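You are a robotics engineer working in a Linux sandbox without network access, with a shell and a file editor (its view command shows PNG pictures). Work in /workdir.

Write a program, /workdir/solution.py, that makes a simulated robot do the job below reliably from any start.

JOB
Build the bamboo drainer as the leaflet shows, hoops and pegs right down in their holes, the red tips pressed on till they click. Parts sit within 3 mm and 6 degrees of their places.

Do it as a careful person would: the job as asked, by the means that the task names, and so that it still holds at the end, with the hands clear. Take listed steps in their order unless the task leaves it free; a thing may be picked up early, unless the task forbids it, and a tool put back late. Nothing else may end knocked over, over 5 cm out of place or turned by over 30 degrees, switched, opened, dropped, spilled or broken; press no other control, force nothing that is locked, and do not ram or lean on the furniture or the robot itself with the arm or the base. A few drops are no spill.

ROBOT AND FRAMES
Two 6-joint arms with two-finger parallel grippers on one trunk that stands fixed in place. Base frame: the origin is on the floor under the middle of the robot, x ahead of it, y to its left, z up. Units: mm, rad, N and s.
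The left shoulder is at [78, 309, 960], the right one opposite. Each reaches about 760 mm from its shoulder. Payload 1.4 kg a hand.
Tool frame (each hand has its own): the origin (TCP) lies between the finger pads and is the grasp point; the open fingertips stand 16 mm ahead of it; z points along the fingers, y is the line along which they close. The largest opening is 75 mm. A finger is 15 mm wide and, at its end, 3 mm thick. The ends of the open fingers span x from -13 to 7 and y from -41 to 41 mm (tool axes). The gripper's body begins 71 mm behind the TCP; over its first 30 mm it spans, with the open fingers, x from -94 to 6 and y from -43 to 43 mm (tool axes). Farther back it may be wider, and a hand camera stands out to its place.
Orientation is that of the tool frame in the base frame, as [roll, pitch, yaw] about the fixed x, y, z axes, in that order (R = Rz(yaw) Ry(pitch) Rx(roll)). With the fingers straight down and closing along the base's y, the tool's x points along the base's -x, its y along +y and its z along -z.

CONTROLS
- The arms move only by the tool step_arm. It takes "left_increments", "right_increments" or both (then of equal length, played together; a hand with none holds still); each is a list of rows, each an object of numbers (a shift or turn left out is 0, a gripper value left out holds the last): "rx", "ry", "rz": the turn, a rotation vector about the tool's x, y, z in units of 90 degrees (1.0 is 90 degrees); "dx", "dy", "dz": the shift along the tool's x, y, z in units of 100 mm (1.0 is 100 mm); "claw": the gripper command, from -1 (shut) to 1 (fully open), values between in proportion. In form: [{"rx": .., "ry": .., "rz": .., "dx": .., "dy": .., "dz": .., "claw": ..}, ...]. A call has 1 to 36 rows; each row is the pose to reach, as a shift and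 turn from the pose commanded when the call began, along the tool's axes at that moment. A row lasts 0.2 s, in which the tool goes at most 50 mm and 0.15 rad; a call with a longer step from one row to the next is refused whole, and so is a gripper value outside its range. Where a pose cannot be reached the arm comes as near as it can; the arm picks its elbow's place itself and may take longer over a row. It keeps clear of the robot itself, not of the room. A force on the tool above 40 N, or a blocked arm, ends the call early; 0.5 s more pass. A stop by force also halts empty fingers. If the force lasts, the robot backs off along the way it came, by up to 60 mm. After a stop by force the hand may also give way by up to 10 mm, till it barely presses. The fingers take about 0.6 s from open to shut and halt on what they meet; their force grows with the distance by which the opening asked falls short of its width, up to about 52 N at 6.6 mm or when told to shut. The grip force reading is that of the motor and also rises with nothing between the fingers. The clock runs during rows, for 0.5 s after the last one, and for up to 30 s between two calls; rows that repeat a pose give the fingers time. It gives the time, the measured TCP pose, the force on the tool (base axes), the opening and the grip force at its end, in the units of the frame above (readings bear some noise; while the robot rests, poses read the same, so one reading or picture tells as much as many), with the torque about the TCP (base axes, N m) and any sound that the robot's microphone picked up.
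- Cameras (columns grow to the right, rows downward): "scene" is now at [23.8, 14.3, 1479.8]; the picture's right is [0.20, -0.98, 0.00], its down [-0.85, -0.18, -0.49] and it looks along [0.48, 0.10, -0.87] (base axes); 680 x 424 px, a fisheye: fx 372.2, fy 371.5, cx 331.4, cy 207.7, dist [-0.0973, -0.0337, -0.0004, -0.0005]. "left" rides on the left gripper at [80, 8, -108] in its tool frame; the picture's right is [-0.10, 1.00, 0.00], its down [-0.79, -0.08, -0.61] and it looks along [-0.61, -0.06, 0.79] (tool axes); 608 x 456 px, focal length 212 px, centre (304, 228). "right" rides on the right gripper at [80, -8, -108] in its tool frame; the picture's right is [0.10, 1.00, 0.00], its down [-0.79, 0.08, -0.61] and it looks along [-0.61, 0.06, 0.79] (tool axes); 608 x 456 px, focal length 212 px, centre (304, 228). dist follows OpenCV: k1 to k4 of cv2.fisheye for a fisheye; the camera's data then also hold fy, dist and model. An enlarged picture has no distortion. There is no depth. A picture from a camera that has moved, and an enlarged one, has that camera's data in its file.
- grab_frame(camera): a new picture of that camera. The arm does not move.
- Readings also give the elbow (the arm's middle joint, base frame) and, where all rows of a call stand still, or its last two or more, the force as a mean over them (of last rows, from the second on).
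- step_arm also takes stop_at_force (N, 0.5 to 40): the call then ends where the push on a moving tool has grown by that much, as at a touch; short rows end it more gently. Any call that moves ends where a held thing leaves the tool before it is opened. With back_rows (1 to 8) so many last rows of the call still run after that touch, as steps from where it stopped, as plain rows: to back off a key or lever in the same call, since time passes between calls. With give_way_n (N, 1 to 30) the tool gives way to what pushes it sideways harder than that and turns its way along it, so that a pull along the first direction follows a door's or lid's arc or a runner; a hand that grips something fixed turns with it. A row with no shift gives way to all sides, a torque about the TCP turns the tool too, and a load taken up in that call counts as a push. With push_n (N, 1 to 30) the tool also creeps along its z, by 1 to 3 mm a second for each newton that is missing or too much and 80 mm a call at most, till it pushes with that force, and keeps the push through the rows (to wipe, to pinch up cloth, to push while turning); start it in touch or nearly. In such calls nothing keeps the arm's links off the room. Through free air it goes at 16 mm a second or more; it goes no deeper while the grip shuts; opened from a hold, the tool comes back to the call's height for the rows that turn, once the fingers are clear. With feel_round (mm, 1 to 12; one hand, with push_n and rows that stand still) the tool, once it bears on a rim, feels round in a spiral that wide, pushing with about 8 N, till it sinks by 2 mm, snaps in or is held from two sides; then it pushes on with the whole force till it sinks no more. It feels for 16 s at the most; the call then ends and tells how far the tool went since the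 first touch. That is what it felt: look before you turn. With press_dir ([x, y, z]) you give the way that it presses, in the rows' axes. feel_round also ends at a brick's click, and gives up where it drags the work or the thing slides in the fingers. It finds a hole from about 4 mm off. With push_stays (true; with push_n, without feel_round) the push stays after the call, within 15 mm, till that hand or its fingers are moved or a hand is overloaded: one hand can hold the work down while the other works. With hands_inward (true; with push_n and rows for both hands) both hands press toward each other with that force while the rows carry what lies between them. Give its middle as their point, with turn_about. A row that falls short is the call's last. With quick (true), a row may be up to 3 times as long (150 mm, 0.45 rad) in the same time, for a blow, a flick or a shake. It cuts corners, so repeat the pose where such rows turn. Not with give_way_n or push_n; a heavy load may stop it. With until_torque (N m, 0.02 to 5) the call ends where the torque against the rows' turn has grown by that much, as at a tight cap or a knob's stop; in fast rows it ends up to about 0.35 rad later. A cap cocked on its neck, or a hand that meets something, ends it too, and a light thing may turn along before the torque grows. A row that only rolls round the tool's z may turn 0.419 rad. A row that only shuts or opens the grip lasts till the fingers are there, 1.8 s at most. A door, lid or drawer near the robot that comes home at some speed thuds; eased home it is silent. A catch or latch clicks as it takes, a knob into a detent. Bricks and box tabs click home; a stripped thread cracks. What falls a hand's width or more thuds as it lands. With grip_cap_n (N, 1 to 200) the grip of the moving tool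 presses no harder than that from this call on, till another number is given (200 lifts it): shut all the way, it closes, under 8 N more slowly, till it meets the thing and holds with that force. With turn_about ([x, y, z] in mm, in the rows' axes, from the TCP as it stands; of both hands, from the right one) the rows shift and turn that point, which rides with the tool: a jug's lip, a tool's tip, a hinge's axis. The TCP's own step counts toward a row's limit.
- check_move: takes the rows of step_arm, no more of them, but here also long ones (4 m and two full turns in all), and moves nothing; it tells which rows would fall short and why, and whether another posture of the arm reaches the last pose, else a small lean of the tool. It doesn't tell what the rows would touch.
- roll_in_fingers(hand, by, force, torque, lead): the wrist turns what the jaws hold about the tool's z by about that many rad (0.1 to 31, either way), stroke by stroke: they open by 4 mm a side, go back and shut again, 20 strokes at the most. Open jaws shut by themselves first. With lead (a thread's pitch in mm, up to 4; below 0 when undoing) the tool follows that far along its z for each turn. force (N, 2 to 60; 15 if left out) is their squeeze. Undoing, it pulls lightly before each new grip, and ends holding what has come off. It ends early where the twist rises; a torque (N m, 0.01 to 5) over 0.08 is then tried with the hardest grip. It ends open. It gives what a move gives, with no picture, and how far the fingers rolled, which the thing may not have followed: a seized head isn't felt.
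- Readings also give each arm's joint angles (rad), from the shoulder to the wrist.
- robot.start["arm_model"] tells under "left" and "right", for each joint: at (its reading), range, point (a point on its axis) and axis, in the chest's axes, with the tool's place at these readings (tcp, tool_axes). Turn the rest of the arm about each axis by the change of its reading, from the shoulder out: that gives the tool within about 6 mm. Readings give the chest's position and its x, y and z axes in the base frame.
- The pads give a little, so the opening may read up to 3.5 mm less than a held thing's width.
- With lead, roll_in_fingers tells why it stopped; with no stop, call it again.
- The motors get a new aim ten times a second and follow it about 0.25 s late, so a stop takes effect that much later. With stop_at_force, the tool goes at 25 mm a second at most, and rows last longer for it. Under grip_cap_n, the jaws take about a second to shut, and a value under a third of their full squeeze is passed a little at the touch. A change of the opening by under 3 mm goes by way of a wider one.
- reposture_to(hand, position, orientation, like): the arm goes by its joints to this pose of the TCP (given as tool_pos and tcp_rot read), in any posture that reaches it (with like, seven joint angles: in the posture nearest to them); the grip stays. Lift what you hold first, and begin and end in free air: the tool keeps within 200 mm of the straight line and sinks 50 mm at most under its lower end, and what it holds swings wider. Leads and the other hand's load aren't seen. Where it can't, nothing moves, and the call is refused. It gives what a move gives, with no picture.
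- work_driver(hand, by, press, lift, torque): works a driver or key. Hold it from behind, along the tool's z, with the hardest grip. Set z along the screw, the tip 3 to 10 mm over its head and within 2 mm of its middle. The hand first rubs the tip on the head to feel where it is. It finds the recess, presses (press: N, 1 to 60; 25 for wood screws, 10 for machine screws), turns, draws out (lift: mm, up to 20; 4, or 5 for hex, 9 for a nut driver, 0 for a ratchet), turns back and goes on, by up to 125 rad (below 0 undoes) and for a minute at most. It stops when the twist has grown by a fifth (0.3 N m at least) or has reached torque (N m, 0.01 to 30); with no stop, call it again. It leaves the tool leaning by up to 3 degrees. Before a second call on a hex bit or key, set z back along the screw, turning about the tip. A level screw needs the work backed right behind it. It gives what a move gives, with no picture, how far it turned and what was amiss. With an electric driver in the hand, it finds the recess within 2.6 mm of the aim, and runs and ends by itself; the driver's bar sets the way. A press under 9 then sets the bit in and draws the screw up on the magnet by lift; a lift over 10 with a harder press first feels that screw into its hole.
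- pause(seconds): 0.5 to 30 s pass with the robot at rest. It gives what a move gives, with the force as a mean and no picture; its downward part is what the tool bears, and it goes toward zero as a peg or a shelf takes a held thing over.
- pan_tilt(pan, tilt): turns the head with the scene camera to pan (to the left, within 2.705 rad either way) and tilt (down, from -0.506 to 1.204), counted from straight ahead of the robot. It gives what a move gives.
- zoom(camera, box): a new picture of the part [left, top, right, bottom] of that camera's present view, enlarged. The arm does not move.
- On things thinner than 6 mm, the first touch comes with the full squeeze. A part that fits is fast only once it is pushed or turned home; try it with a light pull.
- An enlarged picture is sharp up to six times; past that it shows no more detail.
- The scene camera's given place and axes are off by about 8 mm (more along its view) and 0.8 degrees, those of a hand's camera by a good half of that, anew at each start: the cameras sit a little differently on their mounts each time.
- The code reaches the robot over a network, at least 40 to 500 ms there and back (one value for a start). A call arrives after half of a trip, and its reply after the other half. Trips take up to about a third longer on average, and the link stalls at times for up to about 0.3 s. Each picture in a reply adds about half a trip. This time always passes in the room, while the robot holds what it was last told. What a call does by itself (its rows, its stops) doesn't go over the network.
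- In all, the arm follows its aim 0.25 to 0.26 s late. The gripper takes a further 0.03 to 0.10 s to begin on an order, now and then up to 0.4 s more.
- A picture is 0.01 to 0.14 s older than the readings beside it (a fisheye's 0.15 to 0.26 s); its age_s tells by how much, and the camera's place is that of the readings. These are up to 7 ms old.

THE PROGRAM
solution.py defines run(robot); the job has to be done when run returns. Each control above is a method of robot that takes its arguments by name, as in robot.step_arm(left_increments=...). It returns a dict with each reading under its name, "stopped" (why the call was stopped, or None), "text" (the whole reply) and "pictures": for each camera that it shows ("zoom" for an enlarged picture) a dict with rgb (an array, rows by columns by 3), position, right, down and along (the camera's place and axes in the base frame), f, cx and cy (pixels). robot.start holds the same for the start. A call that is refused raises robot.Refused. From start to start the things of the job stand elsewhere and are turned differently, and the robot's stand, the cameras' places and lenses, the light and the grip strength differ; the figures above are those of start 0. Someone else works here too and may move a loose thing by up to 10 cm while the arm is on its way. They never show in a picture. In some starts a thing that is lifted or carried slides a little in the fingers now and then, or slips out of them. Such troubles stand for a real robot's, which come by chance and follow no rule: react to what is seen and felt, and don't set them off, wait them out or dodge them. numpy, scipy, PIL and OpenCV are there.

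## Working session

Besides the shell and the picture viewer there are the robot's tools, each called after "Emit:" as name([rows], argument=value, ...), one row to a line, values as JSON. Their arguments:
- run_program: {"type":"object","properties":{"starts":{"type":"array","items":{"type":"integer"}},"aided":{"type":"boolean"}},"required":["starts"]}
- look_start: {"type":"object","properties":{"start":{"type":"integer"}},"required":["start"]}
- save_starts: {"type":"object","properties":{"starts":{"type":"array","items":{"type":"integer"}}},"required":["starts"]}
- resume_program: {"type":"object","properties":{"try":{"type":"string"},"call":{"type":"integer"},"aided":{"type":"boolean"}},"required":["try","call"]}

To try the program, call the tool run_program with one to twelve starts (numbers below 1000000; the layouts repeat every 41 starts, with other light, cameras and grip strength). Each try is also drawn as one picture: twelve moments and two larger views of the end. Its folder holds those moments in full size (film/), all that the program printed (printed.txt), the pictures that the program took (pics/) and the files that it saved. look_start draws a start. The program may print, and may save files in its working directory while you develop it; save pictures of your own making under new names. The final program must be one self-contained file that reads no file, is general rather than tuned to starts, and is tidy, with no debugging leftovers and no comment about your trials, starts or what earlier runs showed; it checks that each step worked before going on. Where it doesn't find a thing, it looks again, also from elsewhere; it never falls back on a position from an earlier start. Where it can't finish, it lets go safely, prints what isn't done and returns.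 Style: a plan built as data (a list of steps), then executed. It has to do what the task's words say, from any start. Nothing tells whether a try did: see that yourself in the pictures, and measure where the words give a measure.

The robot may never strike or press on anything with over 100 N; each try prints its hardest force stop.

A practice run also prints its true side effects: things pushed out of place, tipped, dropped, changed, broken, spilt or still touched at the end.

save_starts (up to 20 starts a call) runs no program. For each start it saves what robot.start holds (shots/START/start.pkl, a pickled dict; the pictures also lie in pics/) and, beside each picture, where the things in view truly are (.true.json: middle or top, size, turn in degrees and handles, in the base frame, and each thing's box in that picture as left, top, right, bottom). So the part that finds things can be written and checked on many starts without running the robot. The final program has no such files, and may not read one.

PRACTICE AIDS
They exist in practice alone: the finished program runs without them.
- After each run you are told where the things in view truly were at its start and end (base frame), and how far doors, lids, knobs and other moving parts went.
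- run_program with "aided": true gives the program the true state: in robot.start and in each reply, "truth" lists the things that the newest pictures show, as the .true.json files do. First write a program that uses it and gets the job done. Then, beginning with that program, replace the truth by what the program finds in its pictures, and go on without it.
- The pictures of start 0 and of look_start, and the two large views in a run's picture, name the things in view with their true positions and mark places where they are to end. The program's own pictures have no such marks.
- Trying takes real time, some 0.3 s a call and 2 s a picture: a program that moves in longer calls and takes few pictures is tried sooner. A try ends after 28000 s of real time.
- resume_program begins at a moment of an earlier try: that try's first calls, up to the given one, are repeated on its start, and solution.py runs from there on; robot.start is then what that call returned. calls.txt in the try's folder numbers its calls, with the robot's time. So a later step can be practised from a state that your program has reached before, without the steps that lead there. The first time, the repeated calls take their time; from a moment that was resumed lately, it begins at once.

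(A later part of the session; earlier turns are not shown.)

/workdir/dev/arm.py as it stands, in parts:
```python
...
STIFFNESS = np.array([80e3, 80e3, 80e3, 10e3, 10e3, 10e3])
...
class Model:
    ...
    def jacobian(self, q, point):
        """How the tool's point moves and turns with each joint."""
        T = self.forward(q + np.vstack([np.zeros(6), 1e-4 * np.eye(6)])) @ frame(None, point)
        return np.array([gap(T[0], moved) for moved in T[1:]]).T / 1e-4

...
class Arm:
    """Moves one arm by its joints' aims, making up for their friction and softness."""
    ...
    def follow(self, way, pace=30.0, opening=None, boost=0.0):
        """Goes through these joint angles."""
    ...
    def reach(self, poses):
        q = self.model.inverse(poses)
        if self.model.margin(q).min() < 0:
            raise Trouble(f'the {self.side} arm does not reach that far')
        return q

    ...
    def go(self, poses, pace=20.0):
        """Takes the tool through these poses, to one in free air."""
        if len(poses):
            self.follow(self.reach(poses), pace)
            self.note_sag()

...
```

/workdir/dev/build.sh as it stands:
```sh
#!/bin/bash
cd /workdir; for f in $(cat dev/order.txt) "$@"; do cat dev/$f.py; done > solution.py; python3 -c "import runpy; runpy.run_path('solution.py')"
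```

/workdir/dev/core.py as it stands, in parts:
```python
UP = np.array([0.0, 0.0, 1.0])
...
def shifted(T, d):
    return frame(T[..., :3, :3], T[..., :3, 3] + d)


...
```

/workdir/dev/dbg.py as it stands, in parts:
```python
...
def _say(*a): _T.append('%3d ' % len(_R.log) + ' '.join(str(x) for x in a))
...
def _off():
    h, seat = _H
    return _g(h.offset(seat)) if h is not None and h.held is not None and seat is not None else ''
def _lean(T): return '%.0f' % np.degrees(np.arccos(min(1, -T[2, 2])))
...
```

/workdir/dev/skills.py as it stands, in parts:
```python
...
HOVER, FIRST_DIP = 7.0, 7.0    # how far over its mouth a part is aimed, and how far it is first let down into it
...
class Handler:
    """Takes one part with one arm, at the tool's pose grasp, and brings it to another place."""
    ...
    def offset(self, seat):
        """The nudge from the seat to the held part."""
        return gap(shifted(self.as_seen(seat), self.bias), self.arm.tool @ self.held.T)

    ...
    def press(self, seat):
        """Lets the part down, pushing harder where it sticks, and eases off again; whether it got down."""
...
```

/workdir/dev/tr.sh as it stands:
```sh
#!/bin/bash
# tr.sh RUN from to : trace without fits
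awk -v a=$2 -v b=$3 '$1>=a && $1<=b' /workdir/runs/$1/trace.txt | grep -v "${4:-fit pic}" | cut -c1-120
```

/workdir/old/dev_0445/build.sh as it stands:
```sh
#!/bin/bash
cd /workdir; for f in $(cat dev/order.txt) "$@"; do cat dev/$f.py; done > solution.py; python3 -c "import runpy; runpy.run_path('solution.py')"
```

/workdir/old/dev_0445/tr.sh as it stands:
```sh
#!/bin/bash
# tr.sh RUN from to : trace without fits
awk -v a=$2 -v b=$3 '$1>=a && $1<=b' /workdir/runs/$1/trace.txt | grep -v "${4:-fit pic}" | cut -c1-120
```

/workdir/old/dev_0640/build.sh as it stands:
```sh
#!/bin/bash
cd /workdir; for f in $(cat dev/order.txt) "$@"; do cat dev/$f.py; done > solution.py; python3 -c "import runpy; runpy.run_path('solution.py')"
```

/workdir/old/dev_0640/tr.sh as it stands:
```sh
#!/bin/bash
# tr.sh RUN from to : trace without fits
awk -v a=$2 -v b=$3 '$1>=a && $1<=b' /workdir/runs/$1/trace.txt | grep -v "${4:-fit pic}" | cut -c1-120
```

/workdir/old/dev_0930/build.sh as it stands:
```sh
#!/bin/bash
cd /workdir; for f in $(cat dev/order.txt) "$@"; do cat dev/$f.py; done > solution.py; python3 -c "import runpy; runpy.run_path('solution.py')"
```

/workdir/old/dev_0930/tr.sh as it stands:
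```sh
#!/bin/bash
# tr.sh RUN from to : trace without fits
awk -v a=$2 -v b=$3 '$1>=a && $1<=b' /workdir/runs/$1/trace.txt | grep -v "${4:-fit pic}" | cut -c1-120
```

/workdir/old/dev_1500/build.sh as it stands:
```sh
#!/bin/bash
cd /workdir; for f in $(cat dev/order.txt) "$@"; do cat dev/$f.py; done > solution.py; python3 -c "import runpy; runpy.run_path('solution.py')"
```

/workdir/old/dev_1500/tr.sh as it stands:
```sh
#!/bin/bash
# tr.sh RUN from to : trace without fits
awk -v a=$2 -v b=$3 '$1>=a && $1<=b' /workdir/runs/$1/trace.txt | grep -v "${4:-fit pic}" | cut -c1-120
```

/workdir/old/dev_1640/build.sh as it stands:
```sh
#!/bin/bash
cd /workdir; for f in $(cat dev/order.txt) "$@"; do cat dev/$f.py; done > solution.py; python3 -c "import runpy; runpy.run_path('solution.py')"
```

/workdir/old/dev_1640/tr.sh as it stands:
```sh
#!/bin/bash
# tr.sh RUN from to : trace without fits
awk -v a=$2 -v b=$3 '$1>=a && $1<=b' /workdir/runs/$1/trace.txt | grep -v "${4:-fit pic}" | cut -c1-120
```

```bash
cd /workdir && cat > dev/exp_dip.py <<'EOF'

_S = [0]
_spiral0 = Arm.spiral
def _spiral(self, goal, point, radius):
    share = (0.0, 1.0, 0.6)[_S[0]]
    if not share: return _spiral0(self, goal, point, radius)
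    t = np.linspace(0, 1, 73)[1:, None]
    turn = 12 * np.pi * t
    circles = radius * np.minimum(t / 0.85, (1 - t) / 0.15) * np.c_[np.cos(turn), np.sin(turn), 0 * t]
    J = self.model.jacobian(self.q, point)
    soft = J[2] / STIFFNESS
    dip = share * FIRST_DIP
    way = self.q + np.minimum(7 * t, 0.7 + 0.3 * t) * (self.reach(shifted(goal, dip * UP)) - self.q - dip * soft / (J[2] @ soft))
    way[:, 2:5] += circles @ np.linalg.pinv(J[:3, 2:5], 0.1).T
    self.follow(way, 3.0)
    _say('  wriggle', _off())
Arm.spiral = _spiral
_enter0 = Handler.enter
def _exp(self, seat, aside):
    arm, kind = self.arm, self.kind
    if not getattr(self, 'done', False):
        self.done = True
        res = [[], [], []]
        for k in range(6):
            for i in range(3):
                _S[0] = i
                _enter0(self, seat, 0)
                o = self.offset(seat)
                ok = self.press(seat)
                res[i].append('%s%.0f,%.0f,%.0f' % ('IN' if ok else 'no', o[0], o[1], o[2] - kind.travel))
                rise = np.linspace(0, kind.travel + HOVER + 3 - self.offset(seat)[2], 6)[1:]
                arm.go(shifted(arm.tool, np.outer(rise, UP)), 6.0)
        open('exp.txt', 'a').write('%s L%s\n' % (kind.name, _lean(arm.tool)) + ''.join('  %s %s\n' % (s, ' '.join(x)) for s, x in enumerate(res)))
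    _S[0] = 0
    return _enter0(self, seat, aside)
Handler.enter = _exp
_mp = make_plan
def make_plan(base, arms):
    p = _mp(base, arms); return [p[0], p[6], p[8]]
def print(*a): pass
EOF
bash dev/build.sh rec dbg exp_dip
```

```text
(no output)
```

Emit:
run_program(starts=[61,89,164,63])

```text
start 61: the program ran to its end; ended at 2429 s after 1281 calls; force stops 0; side effects: none; picture: runs/034_start61/film.png
truly, at the start (base frame, mm): drainer base middle [566.0, -57.0, 758.0], turned -88.0 degrees; tall plate hoop middle [449.0, 258.0, 801.0], turned -76.0 degrees; tall plate hoop middle [470.0, 172.0, 801.0], turned -76.0 degrees; low plate hoop middle [438.0, 300.0, 783.0], turned -76.0 degrees; low plate hoop middle [459.0, 215.0, 783.0], turned -76.0 degrees; cutlery cup middle [606.0, 301.0, 805.0], turned -159.0 degrees; cup divider middle [596.0, 226.0, 815.0], turned -76.0 degrees; long cup peg middle [591.0, -302.0, 810.0], turned -78.0 degrees; long cup peg middle [605.0, -370.0, 810.0], turned -78.0 degrees; short cup peg middle [527.0, -315.0, 790.0], turned -78.0 degrees; short cup peg middle [542.0, -384.0, 790.0], turned -78.0 degrees; peg tip middle [489.0, -295.0, 770.0], turned 20.0 degrees; peg tip middle [507.0, -385.0, 770.0], turned 75.0 degrees; peg tip middle [454.0, -325.0, 770.0], turned 57.0 degrees; peg tip middle [433.0, -417.0, 770.0], turned -41.0 degrees; peg packing middle [515.0, -354.0, 750.0], turned -78.0 degrees
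truly, at the end (base frame, mm): drainer base middle [566.0, -57.0, 758.0], turned -88.0 degrees; tall plate hoop middle [448.0, 258.0, 801.0], turned -76.0 degrees; tall plate hoop middle [563.0, 51.0, 805.0], turned -88.0 degrees; low plate hoop middle [438.0, 300.0, 783.0], turned -76.0 degrees; low plate hoop middle [459.0, 215.0, 783.0], turned -76.0 degrees; cutlery cup middle [606.0, 301.0, 805.0], turned -159.0 degrees; cup divider middle [596.0, 226.0, 815.0], turned -76.0 degrees; long cup peg middle [618.0, -61.0, 814.0], turned -56.0 degrees; long cup peg middle [605.0, -371.0, 810.0], turned -78.0 degrees; short cup peg middle [518.0, -64.0, 794.0], turned -42.0 degrees; short cup peg middle [541.0, -384.0, 790.0], turned -78.0 degrees; peg tip middle [489.0, -295.0, 770.0], turned 20.0 degrees; peg tip middle [506.0, -385.0, 770.0], turned 75.0 degrees; peg tip middle [453.0, -326.0, 770.0], turned 57.0 degrees; peg tip middle [432.0, -417.0, 770.0], turned -41.0 degrees

start 89: the program ran to its end; ended at 2180 s after 1231 calls; force stops 0; side effects: none; picture: runs/034_start89/film.png
truly, at the start (base frame, mm): drainer base middle [499.0, 0.0, 758.0], turned -93.0 degrees; tall plate hoop middle [387.0, 317.0, 801.0], turned -91.0 degrees; tall plate hoop middle [386.0, 229.0, 801.0], turned -91.0 degrees; low plate hoop middle [388.0, 361.0, 783.0], turned -91.0 degrees; low plate hoop middle [387.0, 273.0, 783.0], turned -91.0 degrees; cutlery cup middle [523.0, 338.0, 805.0], turned -91.0 degrees; cup divider middle [491.0, 257.0, 815.0], turned 34.0 degrees; long cup peg middle [502.0, -264.0, 810.0], turned -91.0 degrees; long cup peg middle [501.0, -334.0, 810.0], turned -91.0 degrees; short cup peg middle [437.0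, -264.0, 790.0], turned -91.0 degrees; short cup peg middle [436.0, -334.0, 790.0], turned -91.0 degrees; peg tip middle [385.0, -247.0, 770.0], turned 115.0 degrees; peg tip middle [398.0, -333.0, 770.0], turned -4.0 degrees; peg tip middle [320.0, -263.0, 770.0], turned 89.0 degrees; peg tip middle [319.0, -333.0, 770.0], turned 89.0 degrees; peg packing middle [417.0, -298.0, 750.0], turned -91.0 degrees
truly, at the end (base frame, mm): drainer base middle [499.0, 0.0, 758.0], turned -93.0 degrees; tall plate hoop middle [387.0, 317.0, 801.0], turned -91.0 degrees; tall plate hoop middle [505.0, 106.0, 805.0], turned -93.0 degrees; low plate hoop middle [388.0, 361.0, 783.0], turned -91.0 degrees; low plate hoop middle [387.0, 273.0, 783.0], turned -91.0 degrees; cutlery cup middle [523.0, 338.0, 805.0], turned -91.0 degrees; cup divider middle [491.0, 257.0, 815.0], turned 34.0 degrees; long cup peg middle [502.0, -264.0, 810.0], turned -91.0 degrees; long cup peg middle [551.0, -7.0, 814.0], turned -68.0 degrees; short cup peg middle [451.0, -2.0, 794.0], turned -44.0 degrees; short cup peg middle [436.0, -334.0, 790.0], turned -91.0 degrees; peg tip middle [385.0, -247.0, 770.0], turned 115.0 degrees; peg tip middle [398.0, -333.0, 770.0], turned -3.0 degrees; peg tip middle [320.0, -263.0, 770.0], turned 89.0 degrees; peg tip middle [319.0, -332.0, 770.0], turned 89.0 degrees

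start 164: the program ran to its end; ended at 2333 s after 1271 calls; force stops 0; side effects: none; picture: runs/034_start164/film.png
truly, at the start (base frame, mm): drainer base middle [499.0, -68.0, 758.0], turned 95.0 degrees; tall plate hoop middle [504.0, 266.0, 801.0], turned -85.0 degrees; tall plate hoop middle [511.0, 178.0, 801.0], turned -85.0 degrees; low plate hoop middle [500.0, 310.0, 783.0], turned -85.0 degrees; low plate hoop middle [507.0, 222.0, 783.0], turned -85.0 degrees; cutlery cup middle [636.0, 300.0, 805.0], turned -85.0 degrees; cup divider middle [674.0, 231.0, 815.0], turned 85.0 degrees; long cup peg middle [591.0, -359.0, 810.0], turned -99.0 degrees; long cup peg middle [581.0, -428.0, 810.0], turned -99.0 degrees; short cup peg middle [527.0, -349.0, 790.0], turned -99.0 degrees; short cup peg middle [517.0, -418.0, 790.0], turned -99.0 degrees; peg tip middle [463.0, -339.0, 770.0], turned 81.0 degrees; peg tip middle [452.0, -408.0, 770.0], turned 81.0 degrees; peg tip middle [405.0, -299.0, 770.0], turned -86.0 degrees; peg tip middle [377.0, -402.0, 770.0], turned 131.0 degrees; peg packing middle [502.0, -381.0, 750.0], turned -99.0 degrees
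truly, at the end (base frame, mm): drainer base middle [499.0, -68.0, 758.0], turned 95.0 degrees; tall plate hoop middle [513.0, -206.0, 805.0], turned -84.0 degrees; tall plate hoop middle [511.0, 178.0, 801.0], turned -85.0 degrees; low plate hoop middle [500.0, 310.0, 783.0], turned -85.0 degrees; low plate hoop middle [507.0, 222.0, 783.0], turned -85.0 degrees; cutlery cup middle [636.0, 300.0, 805.0], turned -85.0 degrees; cup divider middle [674.0, 231.0, 815.0], turned 85.0 degrees; long cup peg middle [441.0, -2.0, 814.0], turned -50.0 degrees; long cup peg middle [581.0, -427.0, 810.0], turned -98.0 degrees; short cup peg middle [540.0, 8.0, 794.0], turned -55.0 degrees; short cup peg middle [516.0, -417.0, 790.0], turned -98.0 degrees; peg tip middle [462.0, -339.0, 770.0], turned 82.0 degrees; peg tip middle [452.0, -408.0, 770.0], turned 82.0 degrees; peg tip middle [404.0, -299.0, 770.0], turned -86.0 degrees; peg tip middle [377.0, -402.0, 770.0], turned 132.0 degrees

start 63: the program ran to its end; ended at 2856 s after 1290 calls; force stops 0; side effects: none; picture: runs/034_start63/film.png
truly, at the start (base frame, mm): drainer base middle [468.0, -69.0, 758.0], turned -111.0 degrees; tall plate hoop middle [422.0, 269.0, 801.0], turned -96.0 degrees; tall plate hoop middle [413.0, 181.0, 801.0], turned -96.0 degrees; low plate hoop middle [426.0, 312.0, 783.0], turned -96.0 degrees; low plate hoop middle [417.0, 225.0, 783.0], turned -96.0 degrees; cutlery cup middle [558.0, 278.0, 805.0], turned -96.0 degrees; cup divider middle [550.0, 188.0, 815.0], turned -96.0 degrees; long cup peg middle [535.0, -404.0, 810.0], turned -82.0 degrees; short cup peg middle [460.0, -344.0, 790.0], turned -82.0 degrees; short cup peg middle [471.0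, -413.0, 790.0], turned -82.0 degrees; peg tip middle [407.0, -341.0, 770.0], turned 61.0 degrees; peg tip middle [444.0, -446.0, 770.0], turned -92.0 degrees; peg tip middle [345.0, -361.0, 770.0], turned 98.0 degrees; peg tip middle [355.0, -430.0, 770.0], turned 98.0 degrees; peg packing middle [446.0, -382.0, 750.0], turned -82.0 degrees; hoop packing middle [479.0, 241.0, 750.0], turned -96.0 degrees
truly, at the end (base frame, mm): drainer base middle [468.0, -68.0, 758.0], turned -111.0 degrees; tall plate hoop middle [422.0, 269.0, 801.0], turned -96.0 degrees; tall plate hoop middle [505.0, 31.0, 805.0], turned -111.0 degrees; low plate hoop middle [426.0, 312.0, 783.0], turned -96.0 degrees; low plate hoop middle [417.0, 225.0, 783.0], turned -96.0 degrees; cutlery cup middle [558.0, 278.0, 805.0], turned -96.0 degrees; cup divider middle [549.0, 188.0, 815.0], turned -96.0 degrees; long cup peg middle [515.0, -91.0, 814.0], turned 104.0 degrees; long cup peg middle [534.0, -403.0, 810.0], turned -81.0 degrees; short cup peg middle [421.0, -56.0, 794.0], turned -29.0 degrees; short cup peg middle [470.0, -413.0, 790.0], turned -81.0 degrees; peg tip middle [406.0, -341.0, 770.0], turned 61.0 degrees; peg tip middle [443.0, -445.0, 770.0], turned -92.0 degrees; peg tip middle [344.0, -362.0, 770.0], turned 99.0 degrees; peg tip middle [354.0, -431.0, 770.0], turned 99.0 degrees
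```

```bash
cd /workdir && for d in runs/034_*; do echo $d; cat $d/exp.txt; done; for i in 0 1 2; do echo $i $(cat runs/034_*/exp.txt | grep "^  $i" | grep -o IN | wc -l); done
```

```text
runs/034_start164
tall hoop L67
  0 IN-1,2,-12 IN0,-0,-10 IN-0,4,-16 IN-0,1,-10 IN2,0,-9 IN-0,0,-7
  1 IN-2,5,-14 IN-2,7,-12 IN-2,4,-8 IN0,3,-7 IN0,1,-4 IN-0,2,-5
  2 IN-2,5,-12 IN-1,2,-11 IN0,3,-8 IN1,3,-7 IN-0,3,-8 IN0,0,-7
long peg L22
  0 no1,-2,-1 IN-1,1,-9 IN-1,-1,-9 IN-1,1,-10 IN-0,0,-9 no2,3,-2
  1 no-5,-1,-1 no-2,-2,-2 IN-0,0,-7 no-2,-1,-2 no-3,-3,-1 no-4,-5,-2
  2 no-1,-2,-2 IN-2,0,-2 IN-2,0,-9 IN-1,-0,-11 IN-1,-0,-9 IN-1,1,-7
short peg L24
  0 no4,0,-1 IN-0,-0,-15 IN-0,0,-14 IN-1,0,-15 IN-0,0,-15 IN-0,-0,-15
  1 IN-0,-0,-15 IN0,-0,-10 no-3,1,-3 no-2,-1,-3 IN-0,-0,-13 IN-1,0,-15
  2 IN1,-1,-13 IN-0,-0,-14 IN-0,1,-10 IN-0,0,-13 IN0,-0,-13 IN-1,-0,-14
runs/034_start61
tall hoop L45
  0 IN1,-1,-18 IN0,2,-15 IN1,-0,-9 IN-0,1,-15 IN-1,-0,-13 IN-0,0,-13
  1 no-1,2,-2 IN-2,1,-12 IN-1,1,-13 IN-1,0,-6 IN-1,3,-9 IN-1,3,-10
  2 IN-2,1,-12 IN0,3,-14 IN-1,2,-8 IN-1,1,-12 IN-1,1,-9 IN-0,2,-9
long peg L42
  0 IN0,-1,-13 IN-0,-0,-10 IN-1,1,-11 IN0,-0,-10 IN-1,0,-13 IN0,-0,-9
  1 IN-2,0,-7 IN-1,0,-10 IN-0,-1,-11 IN-1,1,-7 IN-0,-0,-9 IN-1,0,-9
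  2 IN-1,0,-11 IN-1,-0,-10 IN-1,1,-7 IN-0,-0,-6 IN-0,1,-10 IN-0,0,-7
short peg L11
  0 no2,4,1 no3,1,-1 IN-1,1,-12 no3,1,-2 IN-1,1,-12 IN-1,1,-10
  1 IN-1,1,-11 IN-2,1,-14 IN-2,1,-10 IN-1,0,-5 no-1,-1,-1 IN-1,1,-11
  2 IN-2,1,-13 IN-2,0,-12 IN-1,0,-11 IN-2,1,-13 IN-1,-1,-14 no1,-2,-2
runs/034_start63
tall hoop L22
  0 no3,-1,-1 no2,1,1 no2,-4,-0 no2,-1,-1 no1,-2,1 no2,-0,0
  1 no-1,2,2 no-2,1,-0 no-1,3,0 no-2,0,4 no1,2,-1 no2,2,3
  2 no1,-1,3 IN1,3,-12 no-1,-2,1 no3,0,10 no-1,-1,3 no1,2,2
long peg L12
  0 IN-0,-0,-5 IN-0,-1,-11 IN0,-1,-9 IN-1,-1,-14 no5,3,-0 IN-0,0,-9
  1 IN-1,-1,-10 no-2,-2,-1 IN-1,-1,-11 no-2,-0,-1 IN-1,-2,-10 no-1,-2,-1
  2 IN-1,-1,-13 no-2,1,-1 IN-1,-1,-12 IN-1,-1,-10 IN-1,-2,-13 IN0,-2,-11
short peg L1
  0 IN-0,-0,-9 IN-1,0,-9 IN-1,1,-9 IN-1,-0,-9 IN-0,-0,-9 IN-1,1,-7
  1 IN-1,2,-6 IN-2,0,-6 IN-1,-0,-9 IN-2,-1,-8 IN-2,-0,-10 IN-2,-0,-7
  2 IN-2,0,-9 IN-1,0,-7 no-1,-2,-2 IN-2,-0,-11 IN-2,-0,-7 IN-1,-1,-8
runs/034_start89
tall hoop L16
  0 IN0,2,-9 IN-1,-1,-10 IN-1,-0,-12 IN-0,-1,-13 IN-1,-0,-11 IN-1,-1,-14
  1 no-8,-1,-0 IN-1,0,-11 IN-1,0,-10 IN-1,-0,-11 no1,2,-1 IN-1,1,-7
  2 no-1,0,-7 IN-1,-0,-11 IN-2,-1,-8 IN-1,1,-11 IN-1,-1,-10 IN-1,-0,-11
long peg L32
  0 no2,0,2 IN-1,2,-11 no3,3,-2 IN-0,1,-14 IN-0,-0,-7 IN-0,2,-11
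  1 no-3,2,-2 IN-1,-0,-6 IN-1,1,-12 no-5,-2,-3 no-3,0,-3 no-4,-2,-3
  2 IN-0,-0,-8 IN-1,1,-11 IN-0,0,-11 IN-0,0,-11 no-1,-1,-2 no-2,-2,-3
short peg L0
  0 no5,3,-2 IN-1,0,-10 IN-2,1,-11 IN-2,-0,-13 no6,0,-2 IN-0,-1,-7
  1 IN-3,1,-13 no-2,-2,-3 IN-3,1,-10 no-3,3,-1 IN-2,1,-9 IN-1,-1,-7
  2 IN-3,1,-11 IN-3,0,-10 no3,-3,-3 IN-1,-0,-11 IN-1,0,-11 IN-1,-1,-10
0 55
1 46
2 59
```

```bash
cd /workdir && bash dev/tr.sh 034_start63 60 150 'slack|bear|settle' | cut -c1-130 | head -60; echo ...; grep -n "TAKE\|UPRIGHT\|SEEN" runs/034_start63/trace.txt | head
```

```text
 69    fit pic None solids 1 sup 0.97 n 113 moved [0.7 -2.5 -3.7][0.1 -0.1 -0.0]
 87 TAKE tall hoop [419 182 805] lean 21 left 
 89    fit pic 46 solids 53 sup 0.89 n 402 moved [-0.5 -1.5 -0.9][0.1 0.3 -0.1]
 91    fit pic 47 solids 53 sup 0.84 n 386 moved [0.2 0.4 0.1][0.0 -0.0 -0.0]
 91   settle True [-0.4 -1.2 -2.2][-0.2 0.1 -0.1]
 93   settle True [-0.4 -0.7 0.5][-0.1 -0.2 0.0]
 94   opening 4.6 grip 54.9
 97    fit pic 48 solids 13 sup 0.89 n 165 moved [-0.3 0.0 -0.6][0.5 -0.3 -0.1]
 97 FIT [-106.2 0.0 -18.0] base [0.0 0.0 1.0]
 99    fit pic 49 solids 13 sup 0.92 n 128 moved [0.0 -0.0 0.0][-0.0 -0.0 -0.0]
 99    fit pic 49 solids 14 sup 0.93 n 212 moved [-0.5 -2.0 0.4][0.1 0.3 -0.3]
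 99   look  
101    fit pic 50 solids 13 sup 0.94 n 127 moved [-0.0 -0.0 0.0][0.0 -0.0 -0.0]
101    fit pic 50 solids 14 sup 0.92 n 260 moved [-0.3 0.7 0.6][0.1 0.0 0.1]
101   look  
103    fit pic 51 solids 13 sup 0.93 n 127 moved [0.1 -0.0 -0.0][0.0 0.0 0.0]
103    fit pic 51 solids 14 sup 0.91 n 229 moved [0.9 -0.4 0.8][-0.1 -0.1 -0.0]
103   look  
103  enter lean 21 [0.4 -0.6 34.8][-0.1 -0.1 -0.1]
105   settle True [-0.0 -0.3 2.0][0.1 0.0 -0.1]
106    fit pic 52 solids 13 sup 0.94 n 164 moved [-0.1 0.0 0.1][0.0 0.0 -0.0]
106    fit pic 52 solids 13 sup 0.94 n 123 moved [-0.3 0.1 -0.4][-0.0 -0.1 0.0]
106   look [0.1 -0.3 27.4][0.2 0.2 -0.1] 
110   settle False [0.0 0.2 -0.2][0.2 0.2 -0.1]
112   wriggle [2.6 -0.6 17.2][-0.0 -0.6 0.4] F [2 -1 -1]
112   corr [-0.1 0.1 0.2] bias [0.0 0.0 0.0]
113   bear 0.0 [1.8 -0.6 17.4][-0.1 -0.4 0.3] F [2 -1 -0]
114   bear 3.0 [-0.1 1.4 10.9][0.2 0.0 0.3] F [-3 1 -1]
115   bear 3.0 [-0.1 1.1 9.3][0.2 0.0 0.2] F [-1 0 -0]
116   bear 3.0 [-0.2 1.5 8.9][0.3 0.1 0.2] F [-6 3 -1]
117   bear 0.0 [0.7 0.3 13.1][0.1 -0.2 0.2] F [-5 4 -3]
117   slack [3] [0.3 0.9 2.4 -3.0 -1.5 1.3]
118   go [0.4 0.8 19.3][0.3 0.3 0.2] F [-4 2 -1]
118  enter lean 21 [0.4 0.8 19.3][0.3 0.3 0.2]
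123   settle False [1.2 -1.4 0.8][-0.1 0.3 -0.1]
124    fit pic 53 solids 13 sup 0.93 n 165 moved [0.0 0.0 0.1][0.1 -0.1 0.0]
124    fit pic 53 solids 13 sup 0.94 n 121 moved [0.6 1.3 -0.9][-0.0 0.0 0.1]
124   look [0.7 -2.3 26.8][0.1 0.2 -0.2] 
127   slack [3 4] [-0.2 -0.8 2.3 -2.7 2.7 -1.5]
128   settle True [-0.5 -0.6 -1.0][0.4 0.4 -0.2]
129    fit pic 54 solids 13 sup 0.93 n 164 moved [-0.0 -0.0 0.0][0.1 0.0 -0.0]
129    fit pic 54 solids 13 sup 0.94 n 123 moved [-0.1 -0.1 0.2][-0.1 -0.0 0.0]
129   look [-0.6 -0.3 23.9][0.5 0.5 -0.2] 
129   slack [4] [-0.3 -0.6 0.0 -0.6 3.4 -1.5]
130   slack [3] [-0.5 -0.6 2.3 -3.3 1.9 -1.6]
131   slack [2 3] [0.3 -0.7 4.2 -3.6 1.7 -1.7]
132   settle True [-0.2 0.4 0.8][0.4 0.3 0.1]
134   wriggle [-1.2 1.8 19.9][0.1 0.1 -0.3]
134   corr [-1.0 0.8 2.4] bias [0.0 0.0 0.0]
135   bear 0.0 [-0.6 0.3 14.5][0.2 -0.1 -0.2] F [-1 1 -1]
136   bear 0.0 [-0.2 0.3 14.2][0.1 -0.1 -0.1] F [2 -0 1]
137   bear 3.0 [0.1 2.2 9.9][0.2 -0.0 0.0] F [1 -1 0]
138   bear 3.0 [-0.2 1.7 9.5][0.2 -0.0 0.0] F [-1 0 0]
139   bear 0.0 [-0.5 0.2 10.7][0.0 -0.1 -0.2] F [-0 -1 -1]
140   go [-1.8 0.5 22.7][0.2 0.3 -0.3] F [-0 1 -0]
140  enter lean 21 [-1.8 0.5 22.7][0.2 0.3 -0.3]
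143   settle True [0.2 -0.4 -0.5][0.1 0.1 -0.1]
144    fit pic 55 solids 13 sup 0.93 n 163 moved [-0.0 -0.1 -0.0][-0.2 0.1 0.0]
144    fit pic 55 solids 13 sup 0.94 n 123 moved [-0.2 -0.2 0.2][-0.0 -0.0 -0.0]
144   look [0.2 -0.6 24.3][-0.1 0.2 -0.1] 
...
3: 87 TAKE tall hoop [419 182 805] lean 21 left 
580:549  SEEN tall hoop [-0.1 -0.1 -1.0][-0.7 0.4 -0.1]
585:552  SEEN tall hoop [-0.1 -0.1 -0.3][0.0 -0.3 -0.1]
586:558 TAKE long peg [530 -333 815] lean 10 right 
1005:932  SEEN long peg [0.3 0.2 0.1][0.1 0.1 -0.0]
1010:935  SEEN long peg [0.3 -0.0 0.1][-0.3 -0.9 0.0]
1011:941 TAKE short peg [465 -342 795] lean 0 right 
1355:1281  SEEN short peg [-0.2 -0.3 -0.8][-0.3 -0.2 0.0]
1360:1284  SEEN short peg [-0.1 -0.1 -1.0][-0.0 -0.3 0.0]
```

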